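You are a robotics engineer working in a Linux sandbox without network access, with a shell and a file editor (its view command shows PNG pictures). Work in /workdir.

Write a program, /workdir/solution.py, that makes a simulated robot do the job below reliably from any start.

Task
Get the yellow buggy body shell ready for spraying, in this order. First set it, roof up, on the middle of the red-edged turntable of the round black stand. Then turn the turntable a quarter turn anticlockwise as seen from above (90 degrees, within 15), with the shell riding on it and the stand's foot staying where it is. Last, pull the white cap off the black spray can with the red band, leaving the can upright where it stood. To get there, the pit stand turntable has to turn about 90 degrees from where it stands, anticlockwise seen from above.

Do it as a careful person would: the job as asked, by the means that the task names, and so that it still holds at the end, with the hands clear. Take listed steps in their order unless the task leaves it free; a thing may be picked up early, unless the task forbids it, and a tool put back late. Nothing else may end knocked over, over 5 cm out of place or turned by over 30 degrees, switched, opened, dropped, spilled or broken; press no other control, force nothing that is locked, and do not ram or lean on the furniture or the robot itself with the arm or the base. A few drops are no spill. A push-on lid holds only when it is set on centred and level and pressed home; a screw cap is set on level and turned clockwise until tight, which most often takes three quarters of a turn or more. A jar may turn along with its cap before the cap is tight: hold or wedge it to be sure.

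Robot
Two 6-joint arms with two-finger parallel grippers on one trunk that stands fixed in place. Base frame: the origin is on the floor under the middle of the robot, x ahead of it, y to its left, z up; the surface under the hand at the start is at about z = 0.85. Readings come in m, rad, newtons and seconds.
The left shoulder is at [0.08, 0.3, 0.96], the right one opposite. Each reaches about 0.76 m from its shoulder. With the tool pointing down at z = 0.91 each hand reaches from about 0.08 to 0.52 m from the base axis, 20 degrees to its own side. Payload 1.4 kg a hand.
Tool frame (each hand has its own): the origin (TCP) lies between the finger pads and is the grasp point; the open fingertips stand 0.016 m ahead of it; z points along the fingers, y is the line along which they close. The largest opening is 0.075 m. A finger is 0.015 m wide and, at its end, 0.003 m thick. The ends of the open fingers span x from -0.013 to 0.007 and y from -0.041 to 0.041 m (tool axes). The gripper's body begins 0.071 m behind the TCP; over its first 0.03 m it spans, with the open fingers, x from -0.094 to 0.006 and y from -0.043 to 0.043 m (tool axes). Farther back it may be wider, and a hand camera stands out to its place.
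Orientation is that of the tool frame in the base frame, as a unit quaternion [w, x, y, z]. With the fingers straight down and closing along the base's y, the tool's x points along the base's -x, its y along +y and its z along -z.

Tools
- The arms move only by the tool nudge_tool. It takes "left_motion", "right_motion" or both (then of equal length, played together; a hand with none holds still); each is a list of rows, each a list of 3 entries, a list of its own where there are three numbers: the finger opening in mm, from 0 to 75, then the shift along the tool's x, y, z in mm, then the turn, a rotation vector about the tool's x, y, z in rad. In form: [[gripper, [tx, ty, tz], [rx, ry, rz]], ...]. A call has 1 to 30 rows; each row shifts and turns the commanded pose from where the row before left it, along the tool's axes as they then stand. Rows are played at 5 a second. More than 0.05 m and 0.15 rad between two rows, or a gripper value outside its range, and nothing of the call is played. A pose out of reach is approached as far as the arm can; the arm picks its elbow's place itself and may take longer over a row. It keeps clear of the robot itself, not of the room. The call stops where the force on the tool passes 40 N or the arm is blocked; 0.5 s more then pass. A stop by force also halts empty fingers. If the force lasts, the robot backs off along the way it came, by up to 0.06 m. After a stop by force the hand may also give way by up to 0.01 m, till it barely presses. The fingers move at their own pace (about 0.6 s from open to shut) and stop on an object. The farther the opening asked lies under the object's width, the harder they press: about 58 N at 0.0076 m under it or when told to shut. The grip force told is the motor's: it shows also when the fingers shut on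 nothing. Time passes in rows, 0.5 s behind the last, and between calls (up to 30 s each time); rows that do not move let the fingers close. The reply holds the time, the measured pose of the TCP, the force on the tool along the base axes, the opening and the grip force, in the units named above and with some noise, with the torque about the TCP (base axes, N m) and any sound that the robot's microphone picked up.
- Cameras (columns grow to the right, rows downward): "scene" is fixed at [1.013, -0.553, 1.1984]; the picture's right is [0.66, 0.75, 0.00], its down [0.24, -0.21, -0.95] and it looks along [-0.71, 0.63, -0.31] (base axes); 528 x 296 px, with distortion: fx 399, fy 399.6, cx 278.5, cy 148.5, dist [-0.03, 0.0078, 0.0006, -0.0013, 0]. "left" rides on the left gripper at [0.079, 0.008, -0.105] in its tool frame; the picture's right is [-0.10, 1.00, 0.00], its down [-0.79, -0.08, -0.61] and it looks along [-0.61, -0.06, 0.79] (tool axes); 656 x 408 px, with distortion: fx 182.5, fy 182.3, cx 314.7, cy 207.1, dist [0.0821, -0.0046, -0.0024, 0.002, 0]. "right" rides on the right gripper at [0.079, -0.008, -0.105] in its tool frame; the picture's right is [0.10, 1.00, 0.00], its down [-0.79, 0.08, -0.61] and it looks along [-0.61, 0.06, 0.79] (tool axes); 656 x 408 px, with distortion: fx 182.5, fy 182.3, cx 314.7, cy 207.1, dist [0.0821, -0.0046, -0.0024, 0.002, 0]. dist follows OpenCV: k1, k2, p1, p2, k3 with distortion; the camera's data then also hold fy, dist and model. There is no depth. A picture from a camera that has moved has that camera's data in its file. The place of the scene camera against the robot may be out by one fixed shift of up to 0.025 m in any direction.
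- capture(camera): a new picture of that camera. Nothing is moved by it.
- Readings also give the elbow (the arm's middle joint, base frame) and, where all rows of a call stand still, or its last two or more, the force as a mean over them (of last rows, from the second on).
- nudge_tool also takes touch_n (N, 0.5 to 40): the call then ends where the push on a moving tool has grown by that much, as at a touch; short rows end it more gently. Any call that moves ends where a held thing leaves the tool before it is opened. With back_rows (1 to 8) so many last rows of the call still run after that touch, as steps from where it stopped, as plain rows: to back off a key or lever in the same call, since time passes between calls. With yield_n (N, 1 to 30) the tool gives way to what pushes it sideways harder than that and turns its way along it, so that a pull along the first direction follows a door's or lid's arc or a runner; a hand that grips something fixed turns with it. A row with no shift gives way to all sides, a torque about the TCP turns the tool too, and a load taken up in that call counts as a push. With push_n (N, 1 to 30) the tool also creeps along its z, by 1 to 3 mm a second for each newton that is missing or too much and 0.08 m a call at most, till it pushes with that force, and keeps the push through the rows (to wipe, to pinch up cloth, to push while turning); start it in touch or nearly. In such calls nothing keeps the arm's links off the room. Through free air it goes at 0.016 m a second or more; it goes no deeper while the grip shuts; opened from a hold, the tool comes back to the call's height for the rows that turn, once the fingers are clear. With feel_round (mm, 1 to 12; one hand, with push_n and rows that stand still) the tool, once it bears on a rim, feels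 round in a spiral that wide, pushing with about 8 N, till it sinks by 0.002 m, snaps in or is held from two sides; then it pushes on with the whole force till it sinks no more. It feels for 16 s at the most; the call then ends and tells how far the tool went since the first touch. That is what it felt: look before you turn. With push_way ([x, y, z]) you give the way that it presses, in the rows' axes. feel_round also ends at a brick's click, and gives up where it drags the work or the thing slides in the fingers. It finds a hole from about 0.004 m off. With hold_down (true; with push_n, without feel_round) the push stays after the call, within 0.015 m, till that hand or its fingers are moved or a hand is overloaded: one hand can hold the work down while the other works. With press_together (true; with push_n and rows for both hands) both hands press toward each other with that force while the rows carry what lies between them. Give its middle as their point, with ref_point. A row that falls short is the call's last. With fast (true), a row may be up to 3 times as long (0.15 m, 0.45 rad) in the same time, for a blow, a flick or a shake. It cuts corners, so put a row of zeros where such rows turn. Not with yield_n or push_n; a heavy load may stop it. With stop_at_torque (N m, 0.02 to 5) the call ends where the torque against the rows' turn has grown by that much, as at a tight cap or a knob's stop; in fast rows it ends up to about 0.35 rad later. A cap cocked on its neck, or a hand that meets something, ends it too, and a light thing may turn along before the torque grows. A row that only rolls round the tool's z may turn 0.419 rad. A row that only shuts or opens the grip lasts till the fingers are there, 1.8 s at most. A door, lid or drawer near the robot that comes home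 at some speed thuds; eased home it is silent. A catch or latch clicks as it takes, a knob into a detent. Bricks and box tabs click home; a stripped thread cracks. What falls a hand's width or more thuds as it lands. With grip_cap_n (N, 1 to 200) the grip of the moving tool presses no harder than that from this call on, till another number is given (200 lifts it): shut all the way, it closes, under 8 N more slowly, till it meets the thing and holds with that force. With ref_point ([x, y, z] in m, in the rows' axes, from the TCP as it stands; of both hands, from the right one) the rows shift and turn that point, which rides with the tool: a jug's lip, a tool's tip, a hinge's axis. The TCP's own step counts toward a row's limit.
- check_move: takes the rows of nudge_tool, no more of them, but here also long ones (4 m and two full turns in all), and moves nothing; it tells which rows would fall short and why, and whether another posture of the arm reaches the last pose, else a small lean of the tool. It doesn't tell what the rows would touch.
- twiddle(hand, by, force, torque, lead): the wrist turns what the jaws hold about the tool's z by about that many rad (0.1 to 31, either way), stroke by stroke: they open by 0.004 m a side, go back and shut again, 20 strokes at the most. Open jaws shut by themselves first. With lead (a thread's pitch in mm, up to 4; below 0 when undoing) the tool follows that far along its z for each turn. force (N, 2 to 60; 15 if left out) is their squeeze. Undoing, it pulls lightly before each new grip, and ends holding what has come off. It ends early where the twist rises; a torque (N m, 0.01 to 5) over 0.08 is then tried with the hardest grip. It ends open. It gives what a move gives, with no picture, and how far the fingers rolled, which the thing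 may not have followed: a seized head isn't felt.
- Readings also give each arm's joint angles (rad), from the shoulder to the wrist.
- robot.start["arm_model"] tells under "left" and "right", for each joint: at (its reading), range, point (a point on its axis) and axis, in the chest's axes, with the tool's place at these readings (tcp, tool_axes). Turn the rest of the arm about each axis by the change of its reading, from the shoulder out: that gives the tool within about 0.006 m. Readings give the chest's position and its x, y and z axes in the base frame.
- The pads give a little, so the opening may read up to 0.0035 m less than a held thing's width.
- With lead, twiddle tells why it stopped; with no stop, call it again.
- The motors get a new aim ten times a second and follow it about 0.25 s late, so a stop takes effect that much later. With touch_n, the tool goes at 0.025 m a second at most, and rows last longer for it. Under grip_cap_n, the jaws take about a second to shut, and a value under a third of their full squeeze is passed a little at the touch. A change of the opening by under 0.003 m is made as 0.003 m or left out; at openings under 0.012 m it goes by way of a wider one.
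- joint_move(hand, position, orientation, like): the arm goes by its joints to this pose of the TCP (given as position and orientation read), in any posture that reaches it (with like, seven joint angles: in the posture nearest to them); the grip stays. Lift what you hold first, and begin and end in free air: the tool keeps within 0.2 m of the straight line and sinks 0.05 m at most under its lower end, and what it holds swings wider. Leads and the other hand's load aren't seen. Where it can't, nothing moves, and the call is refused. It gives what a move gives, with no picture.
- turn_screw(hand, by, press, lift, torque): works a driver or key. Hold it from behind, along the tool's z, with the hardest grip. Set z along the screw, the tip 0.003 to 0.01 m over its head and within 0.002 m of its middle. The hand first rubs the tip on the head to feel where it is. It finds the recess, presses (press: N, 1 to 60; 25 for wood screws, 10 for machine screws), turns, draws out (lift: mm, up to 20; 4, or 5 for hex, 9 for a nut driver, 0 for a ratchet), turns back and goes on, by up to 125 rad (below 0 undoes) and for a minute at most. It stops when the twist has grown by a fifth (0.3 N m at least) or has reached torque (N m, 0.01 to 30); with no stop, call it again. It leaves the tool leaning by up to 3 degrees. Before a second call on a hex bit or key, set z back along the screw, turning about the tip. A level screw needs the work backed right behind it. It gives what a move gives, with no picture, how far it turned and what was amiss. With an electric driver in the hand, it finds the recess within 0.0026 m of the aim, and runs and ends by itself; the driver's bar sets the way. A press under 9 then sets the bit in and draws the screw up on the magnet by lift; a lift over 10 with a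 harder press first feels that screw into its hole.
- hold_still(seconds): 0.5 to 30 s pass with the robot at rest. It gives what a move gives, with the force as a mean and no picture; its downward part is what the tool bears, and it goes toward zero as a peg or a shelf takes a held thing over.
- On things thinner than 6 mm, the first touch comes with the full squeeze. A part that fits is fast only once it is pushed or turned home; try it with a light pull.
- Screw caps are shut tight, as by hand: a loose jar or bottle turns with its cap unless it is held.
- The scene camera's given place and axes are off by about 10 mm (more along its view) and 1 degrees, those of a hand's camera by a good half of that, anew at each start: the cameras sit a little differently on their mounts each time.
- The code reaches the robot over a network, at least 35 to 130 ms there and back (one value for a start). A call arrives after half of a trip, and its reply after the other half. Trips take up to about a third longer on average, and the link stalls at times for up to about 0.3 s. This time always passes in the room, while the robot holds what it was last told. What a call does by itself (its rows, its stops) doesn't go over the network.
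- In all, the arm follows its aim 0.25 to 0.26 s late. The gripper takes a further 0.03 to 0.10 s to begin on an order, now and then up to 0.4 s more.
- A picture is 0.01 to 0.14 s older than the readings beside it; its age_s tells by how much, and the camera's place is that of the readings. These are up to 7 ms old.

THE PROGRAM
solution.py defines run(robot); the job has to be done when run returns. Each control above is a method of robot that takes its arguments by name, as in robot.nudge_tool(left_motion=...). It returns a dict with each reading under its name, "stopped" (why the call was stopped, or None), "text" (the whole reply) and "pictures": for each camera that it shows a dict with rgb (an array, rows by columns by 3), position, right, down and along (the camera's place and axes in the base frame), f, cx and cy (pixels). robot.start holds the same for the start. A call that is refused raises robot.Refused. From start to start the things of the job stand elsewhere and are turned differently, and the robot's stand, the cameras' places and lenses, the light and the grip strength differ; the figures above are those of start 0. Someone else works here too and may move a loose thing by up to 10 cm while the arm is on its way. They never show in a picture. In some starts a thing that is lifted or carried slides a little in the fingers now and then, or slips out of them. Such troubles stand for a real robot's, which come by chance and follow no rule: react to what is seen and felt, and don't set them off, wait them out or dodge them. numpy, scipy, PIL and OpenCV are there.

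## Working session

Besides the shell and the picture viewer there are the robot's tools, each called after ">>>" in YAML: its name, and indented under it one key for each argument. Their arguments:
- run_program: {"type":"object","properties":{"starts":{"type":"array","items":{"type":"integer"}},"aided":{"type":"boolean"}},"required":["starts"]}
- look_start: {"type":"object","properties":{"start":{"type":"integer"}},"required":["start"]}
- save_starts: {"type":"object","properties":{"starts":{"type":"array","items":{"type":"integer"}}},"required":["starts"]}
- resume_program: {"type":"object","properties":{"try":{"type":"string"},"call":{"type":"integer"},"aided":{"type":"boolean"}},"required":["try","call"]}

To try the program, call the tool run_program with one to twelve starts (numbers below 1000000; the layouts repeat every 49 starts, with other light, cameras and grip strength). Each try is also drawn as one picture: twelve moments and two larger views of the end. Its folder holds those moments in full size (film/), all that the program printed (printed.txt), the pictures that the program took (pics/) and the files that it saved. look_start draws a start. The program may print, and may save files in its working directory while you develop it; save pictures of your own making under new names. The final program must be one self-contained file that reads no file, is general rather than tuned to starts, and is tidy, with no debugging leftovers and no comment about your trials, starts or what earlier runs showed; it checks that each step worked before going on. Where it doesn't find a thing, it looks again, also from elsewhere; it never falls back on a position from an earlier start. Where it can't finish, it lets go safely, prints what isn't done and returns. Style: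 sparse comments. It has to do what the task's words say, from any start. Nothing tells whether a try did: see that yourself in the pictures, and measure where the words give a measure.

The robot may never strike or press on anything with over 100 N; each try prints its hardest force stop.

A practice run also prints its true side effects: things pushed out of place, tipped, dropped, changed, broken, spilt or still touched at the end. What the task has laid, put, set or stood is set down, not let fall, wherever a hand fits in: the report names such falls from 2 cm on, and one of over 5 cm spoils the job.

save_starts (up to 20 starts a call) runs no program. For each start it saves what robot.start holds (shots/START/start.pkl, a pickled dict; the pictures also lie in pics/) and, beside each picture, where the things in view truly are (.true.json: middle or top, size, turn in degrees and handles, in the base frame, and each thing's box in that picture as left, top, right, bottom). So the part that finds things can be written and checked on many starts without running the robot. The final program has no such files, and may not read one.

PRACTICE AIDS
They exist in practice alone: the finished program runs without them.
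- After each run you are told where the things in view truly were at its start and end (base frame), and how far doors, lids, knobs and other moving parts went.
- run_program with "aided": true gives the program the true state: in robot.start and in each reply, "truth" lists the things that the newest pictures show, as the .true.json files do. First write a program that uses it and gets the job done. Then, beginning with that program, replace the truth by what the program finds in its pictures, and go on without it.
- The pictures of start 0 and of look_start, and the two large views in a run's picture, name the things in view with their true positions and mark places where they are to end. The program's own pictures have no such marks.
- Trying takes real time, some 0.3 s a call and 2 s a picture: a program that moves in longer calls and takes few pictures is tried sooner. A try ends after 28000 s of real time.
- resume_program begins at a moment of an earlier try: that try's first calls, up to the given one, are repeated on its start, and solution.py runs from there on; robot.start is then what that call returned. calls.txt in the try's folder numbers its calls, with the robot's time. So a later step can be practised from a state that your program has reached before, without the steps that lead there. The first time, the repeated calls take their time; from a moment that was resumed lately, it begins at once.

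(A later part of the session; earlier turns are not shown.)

View /workdir/runs/082_start3046/film.png

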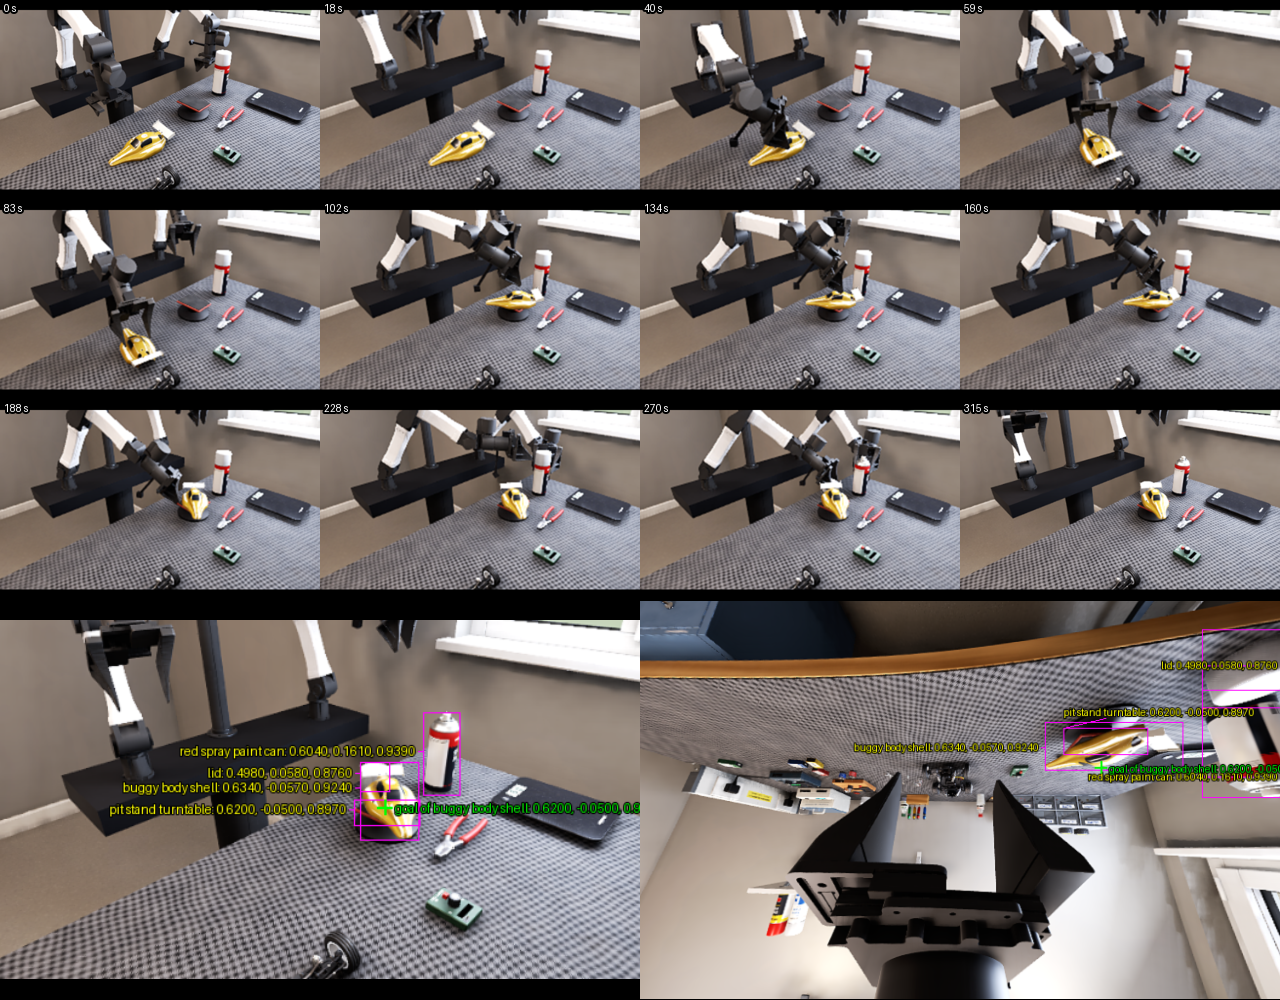

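View /workdir/runs/082_start3044/film.png

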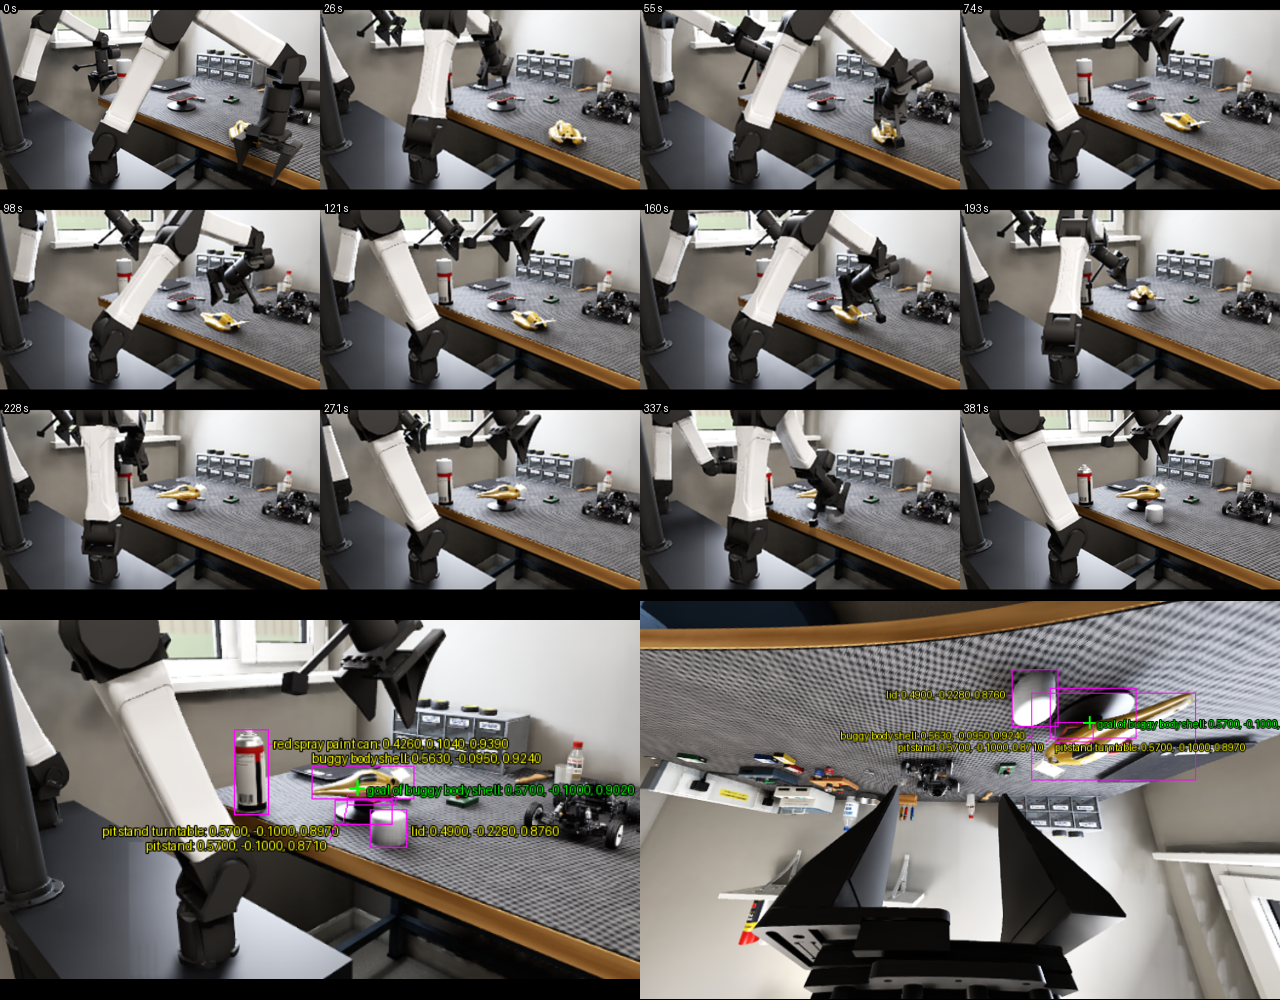

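>>> run_program:
  starts: [3048,3049,3050,3051,3052,3053,3054,3055,3056,3057,3058,3059]

```text
start 3048: the program ran to its end; ended at 274 s after 153 calls; force stops 0; side effects: none; picture: runs/083_start3048/film.png
truly, at the start (base frame, m): buggy body shell middle [0.544, -0.255, 0.872], turned -172.0 degrees; pit stand top top [0.57, -0.05, 0.902], turned -90.0 degrees; pit stand turntable middle [0.57, -0.05, 0.897], turned to -0.0 degrees (shut 0.0, open 360.0); red spray paint can middle [0.501, 0.094, 0.939], turned -168.0 degrees; lid middle [0.501, 0.094, 1.023], turned -168.0 degrees; pit stand middle [0.57, -0.05, 0.871], turned -90.0 degrees; kitchen scale tare button middle [0.704, 0.185, 0.869], slid to -0.0 (shut 0.0, open 0.002); ribbed front wheel middle [0.738, -0.352, 0.877], turned -3.0 degrees; kitchen scale middle [0.79, 0.24, 0.859], turned -90.0 degrees; pliers middle [0.688, 0.008, 0.858], turned -84.0 degrees; ribbed front wheel middle [0.74, -0.5, 0.877], turned 0.0 degrees; servo tester switch middle [0.772, -0.161, 0.868], slid to 0.0 (shut 0.0, open 0.008); servo tester knob middle [0.789, -0.165, 0.872], turned to -0.0 degrees (shut -70.0, open 70.0); servo tester middle [0.79, -0.165, 0.86], turned -90.0 degrees
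truly, at the end (base frame, m): buggy body shell middle [0.578, -0.054, 0.924], turned 56.0 degrees; pit stand top top [0.57, -0.05, 0.902], turned 7.0 degrees; pit stand turntable middle [0.57, -0.05, 0.897], turned to 96.8 degrees (shut 0.0, open 360.0); red spray paint can middle [0.501, 0.094, 0.939], turned -169.0 degrees; lid middle [0.486, -0.176, 0.876], turned 137.0 degrees
truly, parts that move: pit stand turntable turns from 0 (shut) to 360 (open) degrees: -0 at the start, -1.5 to 96.8 on the way, 96.8 at the end; kitchen scale tare button slides from 0 (shut) to 2 (open) mm: -0 at the start, -0 to -0 on the way, -0 at the end; servo tester switch slides from 0 (shut) to 8 (open) mm: 0 at the start, 0 to 0 on the way, 0 at the end; servo tester knob turns from -70 (shut) to 70 (open) degrees: -0 at the start, -0 to -0 on the way, -0 at the end; front suspension arm turns from -2 (shut) to 11 (open) degrees: -0.1 at the start, -0.1 to -0.1 on the way, -0.1 at the end; front suspension arm turns from -2 (shut) to 11 (open) degrees: -0.1 at the start, -0.1 to -0.1 on the way, -0.1 at the end; steering knuckle turns from -25 (shut) to 25 (open) degrees: -0 at the start, -0 to -0 on the way, -0 at the end; battery strap turns from 0 (shut) to 115 (open) degrees: -0 at the start, -0 to -0 on the way, -0 at the end

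start 3049: the program ran to its end; ended at 286 s after 174 calls; force stops 0; side effects: none; picture: runs/083_start3049/film.png
truly, at the start (base frame, m): buggy body shell middle [0.537, -0.189, 0.872], turned -92.0 degrees; pit stand top top [0.57, 0.0, 0.902], turned -90.0 degrees; pit stand turntable middle [0.57, 0.0, 0.897], turned to -0.0 degrees (shut 0.0, open 360.0); red spray paint can middle [0.602, 0.213, 0.939], turned 132.0 degrees; lid middle [0.602, 0.213, 1.023], turned 132.0 degrees; kitchen scale tare button middle [0.704, 0.235, 0.869], slid to -0.0 (shut 0.0, open 0.002); front suspension arm middle [0.736, -0.336, 0.875], turned to -0.1 degrees (shut -2.0, open 11.0); ribbed front wheel middle [0.738, -0.302, 0.877], turned -3.0 degrees; pit stand middle [0.57, 0.0, 0.871], turned -90.0 degrees; front suspension arm middle [0.738, -0.413, 0.875], turned to -0.1 degrees (shut -2.0, open 11.0); pliers middle [0.688, 0.058, 0.858], turned -84.0 degrees; steering bellcrank middle [0.764, -0.364, 0.872], turned to -0.0 degrees (shut -25.0, open 25.0); ribbed front wheel middle [0.74, -0.45, 0.877], turned 0.0 degrees; tie rod middle [0.755, -0.418, 0.877], slid to -0.0 (shut -0.007, open 0.007); steering bellcrank middle [0.765, -0.384, 0.872], turned to -0.0 degrees (shut -25.0, open 25.0); drag link middle [0.778, -0.392, 0.879], slid to -0.0 (shut -0.006, open 0.006)
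truly, at the end (base frame, m): buggy body shell middle [0.579, -0.009, 0.924], turned 49.0 degrees; pit stand top top [0.57, 0.0, 0.902], turned 0.0 degrees; pit stand turntable middle [0.57, 0.0, 0.897], turned to 89.8 degrees (shut 0.0, open 360.0); red spray paint can middle [0.596, 0.209, 0.939], turned 131.0 degrees; lid middle [0.466, -0.081, 0.876], turned 104.0 degrees
truly, parts that move: pit stand turntable turns from 0 (shut) to 360 (open) degrees: -0 at the start, -0 to 89.8 on the way, 89.8 at the end; kitchen scale tare button slides from 0 (shut) to 2 (open) mm: -0 at the start, -0 to -0 on the way, -0 at the end; front suspension arm turns from -2 (shut) to 11 (open) degrees: -0.1 at the start, -0.1 to -0.1 on the way, -0.1 at the end; front suspension arm turns from -2 (shut) to 11 (open) degrees: -0.1 at the start, -0.1 to -0.1 on the way, -0.1 at the end; steering bellcrank turns from -25 (shut) to 25 (open) degrees: -0 at the start, -0 to -0 on the way, -0 at the end; tie rod slides from -7 (shut) to 7 (open) mm: -0 at the start, -0 to -0 on the way, -0 at the end; steering bellcrank turns from -25 (shut) to 25 (open) degrees: -0 at the start, -0 to -0 on the way, -0 at the end; drag link slides from -6 (shut) to 6 (open) mm: -0 at the start, -0 to -0 on the way, -0 at the end

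start 3050: the program ran to its end; ended at 291 s after 174 calls; force stops 0; side effects: none; picture: runs/083_start3050/film.png
truly, at the start (base frame, m): buggy body shell middle [0.495, -0.169, 0.872], turned -100.0 degrees; pit stand top top [0.57, 0.0, 0.902], turned -90.0 degrees; pit stand turntable middle [0.57, 0.0, 0.897], turned to -0.0 degrees (shut 0.0, open 360.0); red spray paint can middle [0.615, 0.275, 0.939], turned -63.0 degrees; lid middle [0.615, 0.275, 1.023], turned -63.0 degrees; kitchen scale tare button middle [0.704, 0.235, 0.869], slid to -0.0 (shut 0.0, open 0.002); front suspension arm middle [0.736, -0.336, 0.875], turned to -0.1 degrees (shut -2.0, open 11.0); ribbed front wheel middle [0.738, -0.302, 0.877], turned -3.0 degrees; pit stand middle [0.57, 0.0, 0.871], turned -90.0 degrees; front suspension arm middle [0.738, -0.413, 0.875], turned to -0.1 degrees (shut -2.0, open 11.0); steering rack middle [0.752, -0.374, 0.87], slid to -0.0 (shut -0.007, open 0.007); pliers middle [0.688, 0.058, 0.858], turned -84.0 degrees; steering bellcrank middle [0.764, -0.364, 0.872], turned to -0.0 degrees (shut -25.0, open 25.0); ribbed front wheel middle [0.74, -0.45, 0.877], turned 0.0 degrees; tie rod middle [0.755, -0.418, 0.877], slid to -0.0 (shut -0.007, open 0.007); steering bellcrank middle [0.765, -0.384, 0.872], turned to -0.0 degrees (shut -25.0, open 25.0)
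truly, at the end (base frame, m): buggy body shell middle [0.578, -0.007, 0.924], turned 46.0 degrees; pit stand top top [0.57, 0.0, 0.902], turned -3.0 degrees; pit stand turntable middle [0.57, 0.0, 0.897], turned to 86.7 degrees (shut 0.0, open 360.0); red spray paint can middle [0.61, 0.27, 0.939], turned -63.0 degrees; lid middle [0.48, -0.115, 0.876], turned -109.0 degrees
truly, parts that move: pit stand turntable turns from 0 (shut) to 360 (open) degrees: -0 at the start, -0 to 86.7 on the way, 86.7 at the end; kitchen scale tare button slides from 0 (shut) to 2 (open) mm: -0 at the start, -0 to -0 on the way, -0 at the end; front suspension arm turns from -2 (shut) to 11 (open) degrees: -0.1 at the start, -0.1 to -0.1 on the way, -0.1 at the end; front suspension arm turns from -2 (shut) to 11 (open) degrees: -0.1 at the start, -0.1 to -0.1 on the way, -0.1 at the end; steering rack slides from -7 (shut) to 7 (open) mm: -0 at the start, -0 to -0 on the way, -0 at the end; steering bellcrank turns from -25 (shut) to 25 (open) degrees: -0 at the start, -0 to -0 on the way, -0 at the end; tie rod slides from -7 (shut) to 7 (open) mm: -0 at the start, -0 to -0 on the way, -0 at the end; steering bellcrank turns from -25 (shut) to 25 (open) degrees: -0 at the start, -0 to -0 on the way, -0 at the end

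start 3051: the program ran to its end; ended at 296 s after 181 calls; force stops 0; side effects: none; picture: runs/083_start3051/film.png
truly, at the start (base frame, m): buggy body shell middle [0.433, -0.237, 0.872], turned 99.0 degrees; pit stand top top [0.52, -0.05, 0.902], turned -90.0 degrees; pit stand turntable middle [0.52, -0.05, 0.897], turned to -0.0 degrees (shut 0.0, open 360.0); red spray paint can middle [0.545, 0.263, 0.939], turned -142.0 degrees; lid middle [0.545, 0.263, 1.023], turned -142.0 degrees; pit stand middle [0.52, -0.05, 0.871], turned -90.0 degrees; kitchen scale tare button middle [0.654, 0.185, 0.869], slid to -0.0 (shut 0.0, open 0.002); ribbed front wheel middle [0.688, -0.352, 0.877], turned -3.0 degrees; front suspension arm middle [0.686, -0.386, 0.875], turned to -0.1 degrees (shut -2.0, open 11.0); ribbed front wheel middle [0.69, -0.5, 0.877], turned 0.0 degrees; pliers middle [0.638, 0.008, 0.858], turned -84.0 degrees; servo tester switch middle [0.722, -0.161, 0.868], slid to 0.0 (shut 0.0, open 0.008); kitchen scale middle [0.74, 0.24, 0.859], turned -90.0 degrees
truly, at the end (base frame, m): buggy body shell middle [0.511, -0.045, 0.924], turned -128.0 degrees; pit stand top top [0.52, -0.05, 0.902], turned 2.0 degrees; pit stand turntable middle [0.52, -0.05, 0.897], turned to 92.1 degrees (shut 0.0, open 360.0); red spray paint can middle [0.54, 0.262, 0.939], turned -142.0 degrees; lid middle [0.418, 0.125, 0.876], turned -170.0 degrees; ribbed front wheel middle [0.688, -0.352, 0.877], turned -3.0 degrees; front suspension arm middle [0.686, -0.386, 0.875], turned to -0.1 degrees (shut -2.0, open 11.0); pit stand middle [0.52, -0.05, 0.871], turned -90.0 degrees; kitchen scale tare button middle [0.654,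 0.185, 0.869], slid to -0.0 (shut 0.0, open 0.002); front suspension arm middle [0.688, -0.463, 0.875], turned to -0.1 degrees (shut -2.0, open 11.0)
truly, parts that move: pit stand turntable turns from 0 (shut) to 360 (open) degrees: -0 at the start, -0.3 to 92.1 on the way, 92.1 at the end; kitchen scale tare button slides from 0 (shut) to 2 (open) mm: -0 at the start, -0 to -0 on the way, -0 at the end; front suspension arm turns from -2 (shut) to 11 (open) degrees: -0.1 at the start, -0.1 to -0.1 on the way, -0.1 at the end; servo tester switch slides from 0 (shut) to 8 (open) mm: 0 at the start, 0 to 0 on the way, 0 at the end; servo tester knob turns from -70 (shut) to 70 (open) degrees: -0 at the start, -0 to -0 on the way, -0 at the end; front suspension arm turns from -2 (shut) to 11 (open) degrees: -0.1 at the start, -0.1 to -0.1 on the way, -0.1 at the end; front suspension arm turns from -2 (shut) to 11 (open) degrees: -0.1 at the start, -0.1 to -0.1 on the way, -0.1 at the end; battery strap turns from 0 (shut) to 115 (open) degrees: -0 at the start, -0 to -0 on the way, -0 at the end

start 3052: the program ran to its end; ended at 270 s after 159 calls; force stops 0; side effects: none; picture: runs/083_start3052/film.png
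truly, at the start (base frame, m): buggy body shell middle [0.671, -0.292, 0.872], turned -175.0 degrees; pit stand top top [0.62, -0.05, 0.902], turned -90.0 degrees; pit stand turntable middle [0.62, -0.05, 0.897], turned to -0.0 degrees (shut 0.0, open 360.0); red spray paint can middle [0.501, 0.116, 0.939], turned 171.0 degrees; lid middle [0.501, 0.116, 1.023], turned 171.0 degrees; pit stand middle [0.62, -0.05, 0.871], turned -90.0 degrees; kitchen scale tare button middle [0.754, 0.185, 0.869], slid to -0.0 (shut 0.0, open 0.002); ribbed front wheel middle [0.788, -0.352, 0.877], turned -3.0 degrees; front suspension arm middle [0.786, -0.386, 0.875], turned to -0.1 degrees (shut -2.0, open 11.0); tie rod middle [0.802, -0.381, 0.877], slid to -0.0 (shut -0.007, open 0.007); front suspension arm middle [0.788, -0.463, 0.875], turned to -0.1 degrees (shut -2.0, open 11.0); steering rack middle [0.802, -0.424, 0.87], slid to -0.0 (shut -0.007, open 0.007); steering bellcrank middle [0.814, -0.414, 0.872], turned to -0.0 degrees (shut -25.0, open 25.0); steering knuckle middle [0.79, -0.49, 0.877], turned to -0.0 degrees (shut -25.0, open 25.0); steering bellcrank middle [0.815, -0.434, 0.872], turned to -0.0 degrees (shut -25.0, open 25.0); ribbed front wheel middle [0.79, -0.5, 0.877], turned 0.0 degrees
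truly, at the end (base frame, m): buggy body shell middle [0.63, -0.057, 0.924], turned 54.0 degrees; pit stand top top [0.62, -0.05, 0.902], turned 4.0 degrees; pit stand turntable middle [0.62, -0.05, 0.897], turned to 93.7 degrees (shut 0.0, open 360.0); red spray paint can middle [0.501, 0.116, 0.939], turned 171.0 degrees; lid middle [0.531, -0.164, 0.876], turned 124.0 degrees
truly, parts that move: pit stand turntable turns from 0 (shut) to 360 (open) degrees: -0 at the start, -0 to 93.7 on the way, 93.7 at the end; kitchen scale tare button slides from 0 (shut) to 2 (open) mm: -0 at the start, -0 to -0 on the way, -0 at the end; front suspension arm turns from -2 (shut) to 11 (open) degrees: -0.1 at the start, -0.1 to -0.1 on the way, -0.1 at the end; tie rod slides from -7 (shut) to 7 (open) mm: -0 at the start, -0 to -0 on the way, -0 at the end; front suspension arm turns from -2 (shut) to 11 (open) degrees: -0.1 at the start, -0.1 to -0.1 on the way, -0.1 at the end; steering rack slides from -7 (shut) to 7 (open) mm: -0 at the start, -0 to -0 on the way, -0 at the end; steering bellcrank turns from -25 (shut) to 25 (open) degrees: -0 at the start, -0 to -0 on the way, -0 at the end; steering knuckle turns from -25 (shut) to 25 (open) degrees: -0 at the start, -0 to -0 on the way, -0 at the end

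start 3053: the program ran to its end; ended at 228 s after 128 calls; force stops 0; side effects: none; picture: runs/083_start3053/film.png
truly, at the start (base frame, m): buggy body shell middle [0.524, -0.259, 0.872], turned -110.0 degrees; pit stand top top [0.52, 0.0, 0.902], turned -90.0 degrees; pit stand turntable middle [0.52, 0.0, 0.897], turned to -0.0 degrees (shut 0.0, open 360.0); red spray paint can middle [0.439, 0.251, 0.939], turned -129.0 degrees; kitchen scale tare button middle [0.654, 0.235, 0.869], slid to -0.0 (shut 0.0, open 0.002); lid middle [0.439, 0.251, 1.023], turned -129.0 degrees; kitchen scale middle [0.74, 0.29, 0.859], turned -90.0 degrees; pliers middle [0.638, 0.058, 0.858], turned -84.0 degrees; steering knuckle middle [0.688, -0.308, 0.877], turned to -0.0 degrees (shut -25.0, open 25.0); ribbed front wheel middle [0.688, -0.302, 0.877], turned -3.0 degrees; front suspension arm middle [0.686, -0.336, 0.875], turned to -0.1 degrees (shut -2.0, open 11.0); pit stand middle [0.52, 0.0, 0.871], turned -90.0 degrees; front suspension arm middle [0.688, -0.413, 0.875], turned to -0.1 degrees (shut -2.0, open 11.0); ribbed front wheel middle [0.69, -0.45, 0.877], turned 0.0 degrees; tie rod middle [0.705, -0.418, 0.877], slid to -0.0 (shut -0.007, open 0.007); drag link middle [0.728, -0.392, 0.879], slid to -0.0 (shut -0.006, open 0.006)
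truly, at the end (base frame, m): buggy body shell middle [0.528, -0.005, 0.924], turned 53.0 degrees; pit stand top top [0.52, 0.0, 0.902], turned 0.0 degrees; pit stand turntable middle [0.52, 0.0, 0.897], turned to 89.9 degrees (shut 0.0, open 360.0); red spray paint can middle [0.439, 0.251, 0.939], turned -128.0 degrees; lid middle [0.437, -0.131, 0.876], turned 180.0 degrees; kitchen scale tare button middle [0.654, 0.235, 0.869], slid to -0.0 (shut 0.0, open 0.002); front suspension arm middle [0.686, -0.336, 0.875], turned to -0.1 degrees (shut -2.0, open 11.0); steering knuckle middle [0.688, -0.308, 0.877], turned to -0.0 degrees (shut -25.0, open 25.0); ribbed front wheel middle [0.688, -0.302, 0.877], turned -3.0 degrees; front suspension arm middle [0.688, -0.413, 0.875], turned to -0.1 degrees (shut -2.0, open 11.0); ribbed front wheel middle [0.69, -0.45, 0.877], turned 0.0 degrees
truly, parts that move: pit stand turntable turns from 0 (shut) to 360 (open) degrees: -0 at the start, -2.3 to 89.9 on the way, 89.9 at the end; kitchen scale tare button slides from 0 (shut) to 2 (open) mm: -0 at the start, -0 to -0 on the way, -0 at the end; steering knuckle turns from -25 (shut) to 25 (open) degrees: -0 at the start, -0 to -0 on the way, -0 at the end; front suspension arm turns from -2 (shut) to 11 (open) degrees: -0.1 at the start, -0.1 to -0.1 on the way, -0.1 at the end; front suspension arm turns from -2 (shut) to 11 (open) degrees: -0.1 at the start, -0.1 to -0.1 on the way, -0.1 at the end; tie rod slides from -7 (shut) to 7 (open) mm: -0 at the start, -0 to -0 on the way, -0 at the end; drag link slides from -6 (shut) to 6 (open) mm: -0 at the start, -0 to -0 on the way, -0 at the end; servo horn turns from -30 (shut) to 30 (open) degrees: -0 at the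 start, -0 to -0 on the way, -0 at the end

start 3054: the program ran to its end; ended at 224 s after 127 calls; force stops 0; side effects: none; picture: runs/083_start3054/film.png
truly, at the start (base frame, m): buggy body shell middle [0.529, -0.297, 0.872], turned -127.0 degrees; pit stand top top [0.57, 0.0, 0.902], turned -90.0 degrees; pit stand turntable middle [0.57, 0.0, 0.897], turned to -0.0 degrees (shut 0.0, open 360.0); red spray paint can middle [0.437, 0.255, 0.939], turned 54.0 degrees; lid middle [0.437, 0.255, 1.023], turned 54.0 degrees; kitchen scale tare button middle [0.704, 0.235, 0.869], slid to -0.0 (shut 0.0, open 0.002); kitchen scale middle [0.79, 0.29, 0.859], turned -90.0 degrees; pliers middle [0.688, 0.058, 0.858], turned -84.0 degrees; pit stand middle [0.57, 0.0, 0.871], turned -90.0 degrees; ribbed front wheel middle [0.74, -0.45, 0.877], turned 0.0 degrees; front suspension arm middle [0.738, -0.413, 0.875], turned to -0.1 degrees (shut -2.0, open 11.0); front suspension arm middle [0.736, -0.336, 0.875], turned to -0.1 degrees (shut -2.0, open 11.0); steering rack middle [0.752, -0.374, 0.87], slid to -0.0 (shut -0.007, open 0.007); steering bellcrank middle [0.765, -0.384, 0.872], turned to -0.0 degrees (shut -25.0, open 25.0); steering bellcrank middle [0.764, -0.364, 0.872], turned to -0.0 degrees (shut -25.0, open 25.0); tie rod middle [0.752, -0.331, 0.877], slid to -0.0 (shut -0.007, open 0.007)
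truly, at the end (base frame, m): buggy body shell middle [0.576, -0.004, 0.924], turned 53.0 degrees; pit stand top top [0.57, 0.0, 0.902], turned 0.0 degrees; pit stand turntable middle [0.57, 0.0, 0.897], turned to 89.9 degrees (shut 0.0, open 360.0); red spray paint can middle [0.438, 0.255, 0.939], turned 54.0 degrees; lid middle [0.482, -0.114, 0.876], turned -10.0 degrees
truly, parts that move: pit stand turntable turns from 0 (shut) to 360 (open) degrees: -0 at the start, -4.5 to 89.9 on the way, 89.9 at the end; kitchen scale tare button slides from 0 (shut) to 2 (open) mm: -0 at the start, -0 to -0 on the way, -0 at the end; front suspension arm turns from -2 (shut) to 11 (open) degrees: -0.1 at the start, -0.1 to -0.1 on the way, -0.1 at the end; front suspension arm turns from -2 (shut) to 11 (open) degrees: -0.1 at the start, -0.1 to -0.1 on the way, -0.1 at the end; steering rack slides from -7 (shut) to 7 (open) mm: -0 at the start, -0 to -0 on the way, -0 at the end; steering bellcrank turns from -25 (shut) to 25 (open) degrees: -0 at the start, -0 to -0 on the way, -0 at the end; steering bellcrank turns from -25 (shut) to 25 (open) degrees: -0 at the start, -0 to -0 on the way, -0 at the end; tie rod slides from -7 (shut) to 7 (open) mm: -0 at the start, -0 to -0 on the way, -0 at the end

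start 3055: the program ran to its end; ended at 308 s after 183 calls; force stops 0; side effects: none; picture: runs/083_start3055/film.png
truly, at the start (base frame, m): buggy body shell middle [0.57, -0.301, 0.872], turned 118.0 degrees; pit stand top top [0.57, -0.05, 0.902], turned -90.0 degrees; pit stand turntable middle [0.57, -0.05, 0.897], turned to -0.0 degrees (shut 0.0, open 360.0); red spray paint can middle [0.506, 0.076, 0.939], turned 45.0 degrees; lid middle [0.506, 0.076, 1.023], turned 45.0 degrees; pit stand middle [0.57, -0.05, 0.871], turned -90.0 degrees; kitchen scale tare button middle [0.704, 0.185, 0.869], slid to -0.0 (shut 0.0, open 0.002); ribbed front wheel middle [0.738, -0.352, 0.877], turned -3.0 degrees; front suspension arm middle [0.736, -0.386, 0.875], turned to -0.1 degrees (shut -2.0, open 11.0); front suspension arm middle [0.738, -0.463, 0.875], turned to -0.1 degrees (shut -2.0, open 11.0); tie rod middle [0.755, -0.468, 0.877], slid to -0.0 (shut -0.007, open 0.007); ribbed front wheel middle [0.74, -0.5, 0.877], turned 0.0 degrees; kitchen scale middle [0.79, 0.24, 0.859], turned -90.0 degrees; pliers middle [0.688, 0.008, 0.858], turned -84.0 degrees; servo tester knob middle [0.789, -0.165, 0.872], turned to -0.0 degrees (shut -70.0, open 70.0); servo tester middle [0.79, -0.165, 0.86], turned -90.0 degrees
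truly, at the end (base frame, m): buggy body shell middle [0.565, -0.041, 0.924], turned -130.0 degrees; pit stand top top [0.57, -0.05, 0.902], turned -1.0 degrees; pit stand turntable middle [0.57, -0.05, 0.897], turned to 89.1 degrees (shut 0.0, open 360.0); red spray paint can middle [0.503, 0.078, 0.939], turned 44.0 degrees; lid middle [0.498, -0.175, 0.876], turned -1.0 degrees
truly, parts that move: pit stand turntable turns from 0 (shut) to 360 (open) degrees: -0 at the start, -2.3 to 89.1 on the way, 89.1 at the end; kitchen scale tare button slides from 0 (shut) to 2 (open) mm: -0 at the start, -0 to -0 on the way, -0 at the end; front suspension arm turns from -2 (shut) to 11 (open) degrees: -0.1 at the start, -0.1 to -0.1 on the way, -0.1 at the end; front suspension arm turns from -2 (shut) to 11 (open) degrees: -0.1 at the start, -0.1 to -0.1 on the way, -0.1 at the end; tie rod slides from -7 (shut) to 7 (open) mm: -0 at the start, -0 to -0 on the way, -0 at the end; servo tester knob turns from -70 (shut) to 70 (open) degrees: -0 at the start, -0 to -0 on the way, -0 at the end; steering knuckle turns from -25 (shut) to 25 (open) degrees: -0 at the start, -0 to -0 on the way, -0 at the end; battery strap turns from 0 (shut) to 115 (open) degrees: -0 at the start, -0 to -0 on the way, -0 at the end

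start 3056: the program ran to its end; ended at 438 s after 214 calls; force stops 0; side effects: none; picture: runs/083_start3056/film.png
truly, at the start (base frame, m): buggy body shell middle [0.63, -0.175, 0.872], turned 50.0 degrees; pit stand top top [0.62, 0.1, 0.902], turned -90.0 degrees; pit stand turntable middle [0.62, 0.1, 0.897], turned to -0.0 degrees (shut 0.0, open 360.0); red spray paint can middle [0.501, 0.294, 0.939], turned 144.0 degrees; lid middle [0.501, 0.294, 1.023], turned 144.0 degrees; pit stand middle [0.62, 0.1, 0.871], turned -90.0 degrees; front suspension arm middle [0.788, -0.313, 0.875], turned to -0.1 degrees (shut -2.0, open 11.0); front suspension arm middle [0.786, -0.236, 0.875], turned to -0.1 degrees (shut -2.0, open 11.0); steering knuckle middle [0.79, -0.34, 0.877], turned to -0.0 degrees (shut -25.0, open 25.0); ribbed front wheel middle [0.79, -0.35, 0.877], turned 0.0 degrees; ribbed front wheel middle [0.788, -0.202, 0.877], turned -3.0 degrees; tie rod middle [0.805, -0.318, 0.877], slid to -0.0 (shut -0.007, open 0.007); steering bellcrank middle [0.815, -0.284, 0.872], turned to -0.0 degrees (shut -25.0, open 25.0); steering bellcrank middle [0.814, -0.264, 0.872], turned to -0.0 degrees (shut -25.0, open 25.0); servo horn middle [0.839, -0.285, 0.873], turned to -0.0 degrees (shut -30.0, open 30.0); pliers middle [0.738, 0.158, 0.858], turned -84.0 degrees
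truly, at the end (base frame, m): buggy body shell middle [0.624, 0.105, 0.924], turned -133.0 degrees; pit stand top top [0.62, 0.1, 0.902], turned 0.0 degrees; pit stand turntable middle [0.62, 0.1, 0.897], turned to 89.5 degrees (shut 0.0, open 360.0); red spray paint can middle [0.498, 0.291, 0.939], turned 141.0 degrees
truly, parts that move: pit stand turntable turns from 0 (shut) to 360 (open) degrees: -0 at the start, -0.5 to 89.5 on the way, 89.5 at the end; front suspension arm turns from -2 (shut) to 11 (open) degrees: -0.1 at the start, -0.1 to -0.1 on the way, -0.1 at the end; front suspension arm turns from -2 (shut) to 11 (open) degrees: -0.1 at the start, -0.1 to -0.1 on the way, -0.1 at the end; steering knuckle turns from -25 (shut) to 25 (open) degrees: -0 at the start, -0 to -0 on the way, -0 at the end; tie rod slides from -7 (shut) to 7 (open) mm: -0 at the start, -0 to -0 on the way, -0 at the end; steering bellcrank turns from -25 (shut) to 25 (open) degrees: -0 at the start, -0 to -0 on the way, -0 at the end; steering bellcrank turns from -25 (shut) to 25 (open) degrees: -0 at the start, -0 to -0 on the way, -0 at the end; servo horn turns from -30 (shut) to 30 (open) degrees: -0 at the start, -0 to -0 on the way, -0 at the end
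Trying again: the shell could not be set on the middle of the turntable
Trying again: the shell could not be set on the middle of the turntable

start 3057: the program ran to its end; ended at 516 s after 293 calls; force stops 0; side effects: none; picture: runs/083_start3057/film.png
truly, at the start (base frame, m): buggy body shell middle [0.542, -0.251, 0.872], turned -95.0 degrees; pit stand top top [0.57, -0.05, 0.902], turned -90.0 degrees; pit stand turntable middle [0.57, -0.05, 0.897], turned to -0.0 degrees (shut 0.0, open 360.0); red spray paint can middle [0.591, 0.084, 0.939], turned -131.0 degrees; pit stand middle [0.57, -0.05, 0.871], turned -90.0 degrees; lid middle [0.591, 0.084, 1.023], turned -131.0 degrees; kitchen scale tare button middle [0.704, 0.185, 0.869], slid to -0.0 (shut 0.0, open 0.002); ribbed front wheel middle [0.738, -0.352, 0.877], turned -3.0 degrees; front suspension arm middle [0.738, -0.463, 0.875], turned to -0.1 degrees (shut -2.0, open 11.0); steering knuckle middle [0.74, -0.49, 0.877], turned to -0.0 degrees (shut -25.0, open 25.0); tie rod middle [0.755, -0.468, 0.877], slid to -0.0 (shut -0.007, open 0.007); ribbed front wheel middle [0.74, -0.5, 0.877], turned 0.0 degrees; kitchen scale middle [0.79, 0.24, 0.859], turned -90.0 degrees; servo tester switch middle [0.772, -0.161, 0.868], slid to 0.0 (shut 0.0, open 0.008); pliers middle [0.688, 0.008, 0.858], turned -84.0 degrees; servo tester knob middle [0.789, -0.165, 0.872], turned to -0.0 degrees (shut -70.0, open 70.0)
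truly, at the end (base frame, m): buggy body shell middle [0.576, -0.056, 0.924], turned 52.0 degrees; pit stand top top [0.57, -0.05, 0.902], turned 1.0 degrees; pit stand turntable middle [0.57, -0.05, 0.897], turned to 91.1 degrees (shut 0.0, open 360.0); red spray paint can middle [0.584, 0.087, 0.939], turned -133.0 degrees; lid middle [0.505, -0.177, 0.876], turned -176.0 degrees
truly, parts that move: pit stand turntable turns from 0 (shut) to 360 (open) degrees: -0 at the start, -2.9 to 91.1 on the way, 91.1 at the end; kitchen scale tare button slides from 0 (shut) to 2 (open) mm: -0 at the start, -0 to -0 on the way, -0 at the end; front suspension arm turns from -2 (shut) to 11 (open) degrees: -0.1 at the start, -0.1 to -0.1 on the way, -0.1 at the end; steering knuckle turns from -25 (shut) to 25 (open) degrees: -0 at the start, -0 to -0 on the way, -0 at the end; tie rod slides from -7 (shut) to 7 (open) mm: -0 at the start, -0 to -0 on the way, -0 at the end; servo tester switch slides from 0 (shut) to 8 (open) mm: 0 at the start, 0 to 0 on the way, 0 at the end; servo tester knob turns from -70 (shut) to 70 (open) degrees: -0 at the start, -0 to -0 on the way, -0 at the end; front suspension arm turns from -2 (shut) to 11 (open) degrees: -0.1 at the start, -0.1 to -0.1 on the way, -0.1 at the end
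Trying again: a move was stopped: stopped in row 3 (right hand): the held thing left the tool; the commanded pose is now the measured one
Trying again: a move was stopped: stopped in row 4 (right hand): the held thing left the tool; the commanded pose is now the measured one
Trying again: a move was stopped: stopped in row 5 (right hand): the held thing left the tool; the commanded pose is now the measured one

start 3058: the program ran to its end; ended at 240 s after 137 calls; force stops 0; side effects: none; picture: runs/083_start3058/film.png
truly, at the start (base frame, m): buggy body shell middle [0.584, -0.406, 0.872], turned 117.0 degrees; pit stand top top [0.57, -0.05, 0.902], turned -90.0 degrees; pit stand turntable middle [0.57, -0.05, 0.897], turned to -0.0 degrees (shut 0.0, open 360.0); red spray paint can middle [0.501, 0.246, 0.939], turned 0.0 degrees; lid middle [0.501, 0.246, 1.023], turned 0.0 degrees; kitchen scale tare button middle [0.704, 0.185, 0.869], slid to -0.0 (shut 0.0, open 0.002); ribbed front wheel middle [0.74, -0.5, 0.877], turned 0.0 degrees; steering knuckle middle [0.74, -0.49, 0.877], turned to -0.0 degrees (shut -25.0, open 25.0); front suspension arm middle [0.738, -0.463, 0.875], turned to -0.1 degrees (shut -2.0, open 11.0); tie rod middle [0.755, -0.468, 0.877], slid to -0.0 (shut -0.007, open 0.007); front suspension arm middle [0.736, -0.386, 0.875], turned to -0.1 degrees (shut -2.0, open 11.0); pit stand middle [0.57, -0.05, 0.871], turned -90.0 degrees; ribbed front wheel middle [0.738, -0.352, 0.877], turned -3.0 degrees; steering bellcrank middle [0.765, -0.434, 0.872], turned to -0.0 degrees (shut -25.0, open 25.0)
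truly, at the end (base frame, m): buggy body shell middle [0.566, -0.046, 0.924], turned -130.0 degrees; pit stand top top [0.57, -0.05, 0.902], turned -1.0 degrees; pit stand turntable middle [0.57, -0.05, 0.897], turned to 88.5 degrees (shut 0.0, open 360.0); red spray paint can middle [0.502, 0.246, 0.939], turned 0.0 degrees; lid middle [0.467, 0.092, 0.876], turned -71.0 degrees
truly, parts that move: pit stand turntable turns from 0 (shut) to 360 (open) degrees: -0 at the start, -0 to 88.5 on the way, 88.5 at the end; kitchen scale tare button slides from 0 (shut) to 2 (open) mm: -0 at the start, -0 to -0 on the way, -0 at the end; steering knuckle turns from -25 (shut) to 25 (open) degrees: -0 at the start, -0 to -0 on the way, -0 at the end; front suspension arm turns from -2 (shut) to 11 (open) degrees: -0.1 at the start, -0.1 to -0.1 on the way, -0.1 at the end; tie rod slides from -7 (shut) to 7 (open) mm: -0 at the start, -0 to -0 on the way, -0 at the end; front suspension arm turns from -2 (shut) to 11 (open) degrees: -0.1 at the start, -0.1 to -0.1 on the way, -0.1 at the end; steering bellcrank turns from -25 (shut) to 25 (open) degrees: -0 at the start, -0 to -0 on the way, -0 at the end; servo tester switch slides from 0 (shut) to 8 (open) mm: 0 at the start, 0 to 0 on the way, 0 at the end

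start 3059: the program ran to its end; ended at 251 s after 145 calls; force stops 0; side effects: none; picture: runs/083_start3059/film.png
truly, at the start (base frame, m): buggy body shell middle [0.55, -0.249, 0.872], turned 177.0 degrees; pit stand top top [0.57, -0.05, 0.902], turned -90.0 degrees; pit stand turntable middle [0.57, -0.05, 0.897], turned to -0.0 degrees (shut 0.0, open 360.0); red spray paint can middle [0.499, 0.082, 0.939], turned 7.0 degrees; lid middle [0.499, 0.082, 1.023], turned 7.0 degrees; pit stand middle [0.57, -0.05, 0.871], turned -90.0 degrees; kitchen scale tare button middle [0.704, 0.185, 0.869], slid to -0.0 (shut 0.0, open 0.002); ribbed front wheel middle [0.738, -0.352, 0.877], turned -3.0 degrees; front suspension arm middle [0.736, -0.386, 0.875], turned to -0.1 degrees (shut -2.0, open 11.0); ribbed front wheel middle [0.74, -0.5, 0.877], turned 0.0 degrees; servo tester switch middle [0.772, -0.161, 0.868], slid to 0.0 (shut 0.0, open 0.008); kitchen scale middle [0.79, 0.24, 0.859], turned -90.0 degrees; pliers middle [0.688, 0.008, 0.858], turned -84.0 degrees; servo tester knob middle [0.789, -0.165, 0.872], turned to -0.0 degrees (shut -70.0, open 70.0); servo tester middle [0.79, -0.165, 0.86], turned -90.0 degrees
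truly, at the end (base frame, m): buggy body shell middle [0.58, -0.056, 0.924], turned 52.0 degrees; pit stand top top [0.57, -0.05, 0.902], turned 3.0 degrees; pit stand turntable middle [0.57, -0.05, 0.897], turned to 92.8 degrees (shut 0.0, open 360.0); red spray paint can middle [0.499, 0.082, 0.939], turned 7.0 degrees; lid middle [0.484, -0.175, 0.876], turned -37.0 degrees
truly, parts that move: pit stand turntable turns from 0 (shut) to 360 (open) degrees: -0 at the start, -0.4 to 92.8 on the way, 92.8 at the end; kitchen scale tare button slides from 0 (shut) to 2 (open) mm: -0 at the start, -0 to -0 on the way, -0 at the end; front suspension arm turns from -2 (shut) to 11 (open) degrees: -0.1 at the start, -0.1 to -0.1 on the way, -0.1 at the end; servo tester switch slides from 0 (shut) to 8 (open) mm: 0 at the start, 0 to 0 on the way, 0 at the end; servo tester knob turns from -70 (shut) to 70 (open) degrees: -0 at the start, -0 to -0 on the way, -0 at the end; front suspension arm turns from -2 (shut) to 11 (open) degrees: -0.1 at the start, -0.1 to -0.1 on the way, -0.1 at the end; front suspension arm turns from -2 (shut) to 11 (open) degrees: -0.1 at the start, -0.1 to -0.1 on the way, -0.1 at the end; steering knuckle turns from -25 (shut) to 25 (open) degrees: -0 at the start, -0 to -0 on the way, -0 at the end
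```

View /workdir/runs/083_start3056/film.png

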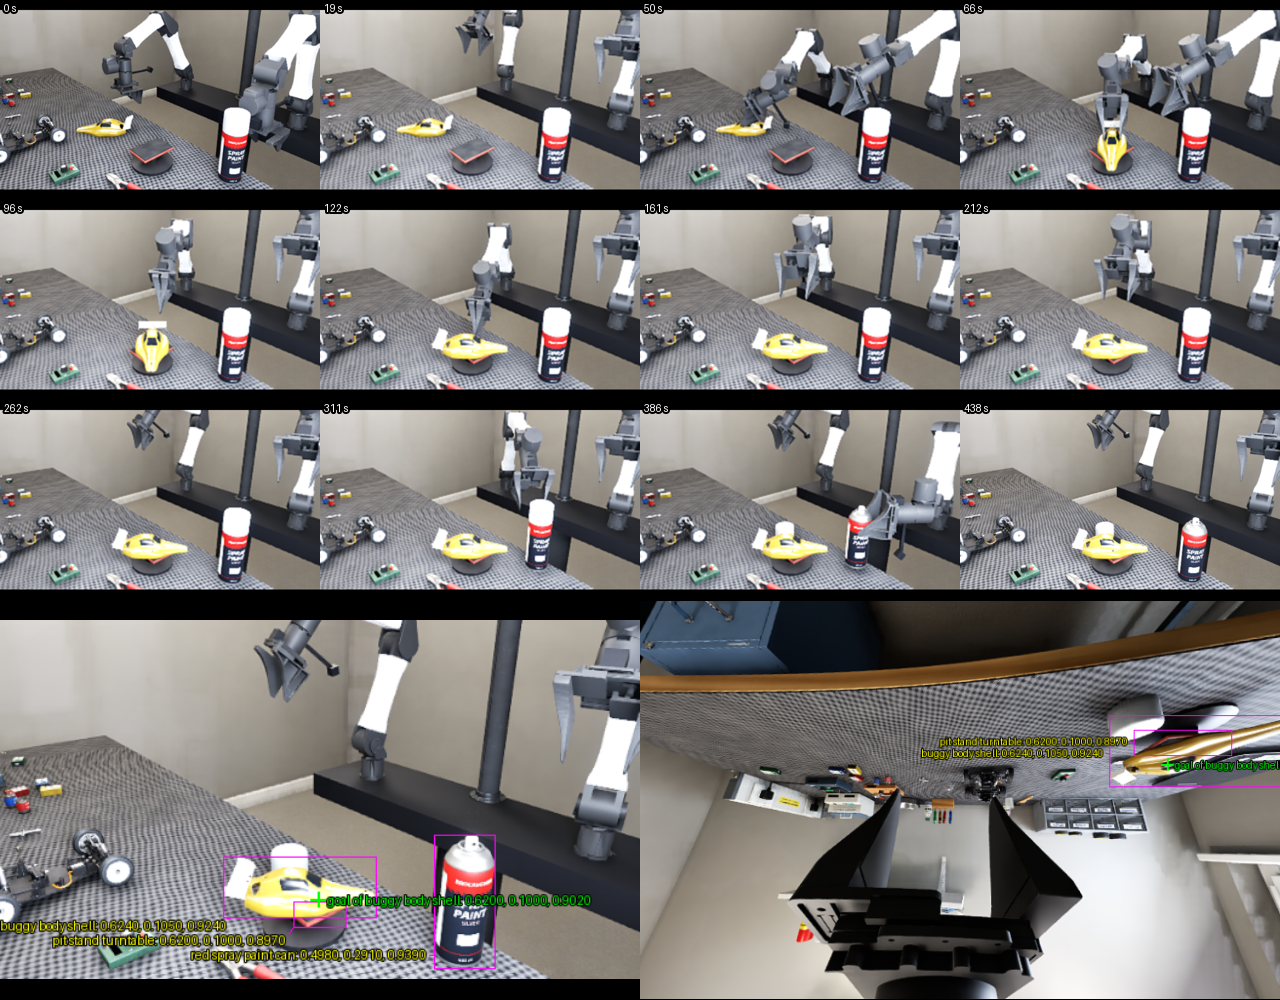

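```bash
cd /workdir && ls runs/083_start3056/pics | grep png | tr '\n' ' '; echo; awk '{printf "%s:%s:%s ", $1,$2,substr($4,1,1)}' runs/083_start3056/calls.txt | head -c 3000; sed -n 644,670p dev/job.py
```

```text
000_left.png 000_right.png 000_scene.png 007_left.png 010_right.png 014_right.png 017_right.png 020_left.png 022_right.png 038_right.png 041_left.png 055_right.png 059_right.png 089_right.png 092_right.png 095_right.png 097_right.png 099_right.png 106_right.png 109_right.png 112_right.png 115_right.png 117_right.png 119_right.png 126_right.png 128_right.png 131_right.png 133_right.png 137_left.png 140_left.png 170_right.png 172_left.png 175_right.png 179_left.png 181_left.png 208_right.png 241_right.png 243_right.png 245_right.png 
1:1.6:n 2:4.0:n 3:5.2:n 4:7.6:n 5:9.4:n 6:9.5:c 7:12.2:n 8:12.3:c 9:18.6:n 10:23.1:n 11:23.2:c 12:28.5:n 13:28.6:c 14:35.5:n 15:35.6:c 16:40.0:n 17:40.0:c 18:41.4:n 19:42.2:n 20:43.4:n 21:44.4:n 22:45.2:n 23:46.0:n 24:49.6:n 25:55.6:n 26:57.2:n 27:58.7:n 28:61.3:n 29:61.4:c 30:62.6:n 31:63.4:n 32:63.5:c 33:64.9:n 34:65.7:n 35:66.5:n 36:67.3:n 37:68.5:n 38:69.3:n 39:70.7:n 40:72.1:n 41:75.4:n 42:77.5:n 43:77.6:c 44:96.1:n 45:98.6:n 46:98.8:c 47:100.4:n 48:101.8:n 49:102.7:n 50:103.5:n 51:104.7:n 52:105.5:n 53:107.8:n 54:108.8:n 55:110.4:n 56:111.2:n 57:112.6:n 58:113.4:n 59:115.1:n 60:115.9:n 61:117.5:n 62:118.3:n 63:119.9:n 64:120.7:n 65:121.7:n 66:122.7:n 67:124.1:n 68:126.0:n 69:127.4:n 70:129.3:n 71:129.4:c 72:145.7:n 73:145.8:c 74:160.8:n 75:160.8:c 76:163.2:n 77:163.3:c 78:166.3:n 79:166.4:c 80:167.7:n 81:168.7:n 82:173.8:n 83:175.0:n 84:180.8:n 85:180.9:c 86:184.8:n 87:184.9:c 88:197.6:n 89:197.7:c 90:212.0:n 91:212.1:c 92:213.9:n 93:214.0:c 94:216.5:n 95:216.6:c 96:218.0:n 97:219.0:n 98:223.9:n 99:225.1:n 100:230.9:n 101:231.0:c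 102:234.4:n 103:234.5:c 104:248.7:n 105:248.8:c 106:255.9:n 107:256.0:c 108:262.2:n 109:266.1:n 110:266.2:c 111:270.7:n 112:271.5:n 113:271.6:c 114:273.3:n 115:274.1:n 116:275.5:n 117:276.9:n 118:278.0:n 119:278.8:n 120:280.7:n 121:282.5:n 122:283.3:n 123:284.1:n 124:287.0:n 125:287.8:n 126:290.2:n 127:291.0:n 128:291.8:n 129:294.3:n 130:295.1:n 131:295.9:n 132:297.0:n 133:297.8:n 134:298.6:n 135:299.6:n 136:300.6:n 137:302.0:n 138:305.4:n 139:311.1:n 140:311.2:c 141:316.0:n 142:316.1:c 143:319.8:n 144:320.6:n 145:320.7:c 146:324.0:n 147:324.9:n 148:325.7:n 149:325.8:c 150:326.9:n 151:327.0:c 152:328.8:n 153:329.6:n 154:331.0:n 155:332.5:n 156:333.5:n 157:335.1:n 158:336.5:n 159:337.4:n 160:338.8:n 161:340.0:n 162:341.2:n 163:342.0:n 164:344.0:n 165:346.8:n 166:349.0:n 167:350.4:n 168:352.8:n 169:354.0:n 170:355.4:n 171:356.6:n 172:358.0:n 173:359.2:n 174:361.1:n 175:364.6:n 176:364.7:c 177:366.3:n 178:367.5:n 179:369.0:n 180:371.6:n 181:372.6:n 182:373.4:n 183:374.6:n 184:376.6:n 185:381.3:n 186:383.1:n 187:383.9:n 188:384.8:n 189:385.6:n 190:388.4:n 191:389.4:n 192:391.6:n 193:392.5:n 194:393.4:n 195:395.5:n 196:396.4:n 197:397.2:n 198:398.0:n 199:398.8:n 200:399.6:n 201:400.6:n 202:401.6:n 203:403.0:n 204:406.6:n 205:412.7:n 206:412.8:c 207:415.6:n 208:415.7:c 209:419.2:n 210:419.3:c 211:431.4:n 212:432.4:n 213:433.6:n 214:438.4:n     def put_cap(self):
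        """Sets the cap down rim first; where the hand has to lean less than it did, the cap swings level in a light grip."""
        arm = self.right
        H = inv(self.loads["right"][1])
        C, G = self.things["can"], self.left.pose()
        places = spaced(C, self.can_home, 0.03, 1) + [C]
        busy = [self.left.balls(backed(shifted(G, (M - C)[:3, 3]), d), OPEN) for M in places for d in (0, STANDOFF)]
        T = plan_cap_place(self.bench, arm, H[2, 3], np.vstack(busy + [outline("can", M) for M in places]))
        ahead = rotz(heading_of(T))[:, 0]
        rim = T[:3, 3] + CAN_RADIUS * ahead - UP * H[2, 3]
        arc = [frame(T[:3, :3], rim + rot(a * np.cross(UP, ahead)) @ (T[:3, 3] - rim)) for a in np.linspace(tilt_of(H) - tilt_of(T), 0, 4)]
        self.travel(arm, raised(arc[0], 0.035))
        self.look(arm)
        dbg_can(self)
        arm.settle(raised(arc[0], 0.015), within=0.003, tries=2)
        self.check(arm.push_on(raised(arc[0], 0.002), step=0.005))
        arm.fingers(0, grip_cap_n=4)
        arm.push_on(*arc[1:], step=0.003)
        arm.settle(raised(T, -0.002), tries=2)
        st(arm, 'cap down')
        dbg_can(self)
        self.loads.pop("right")
        self.things["cap"] = raised(frame(p=T[:3, 3]), -H[2, 3])
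        arm.fingers(75)
        self.check(arm.push_on(raised(arm.pose(), 0.06), step=0.01))
        dbg_can(self)
```

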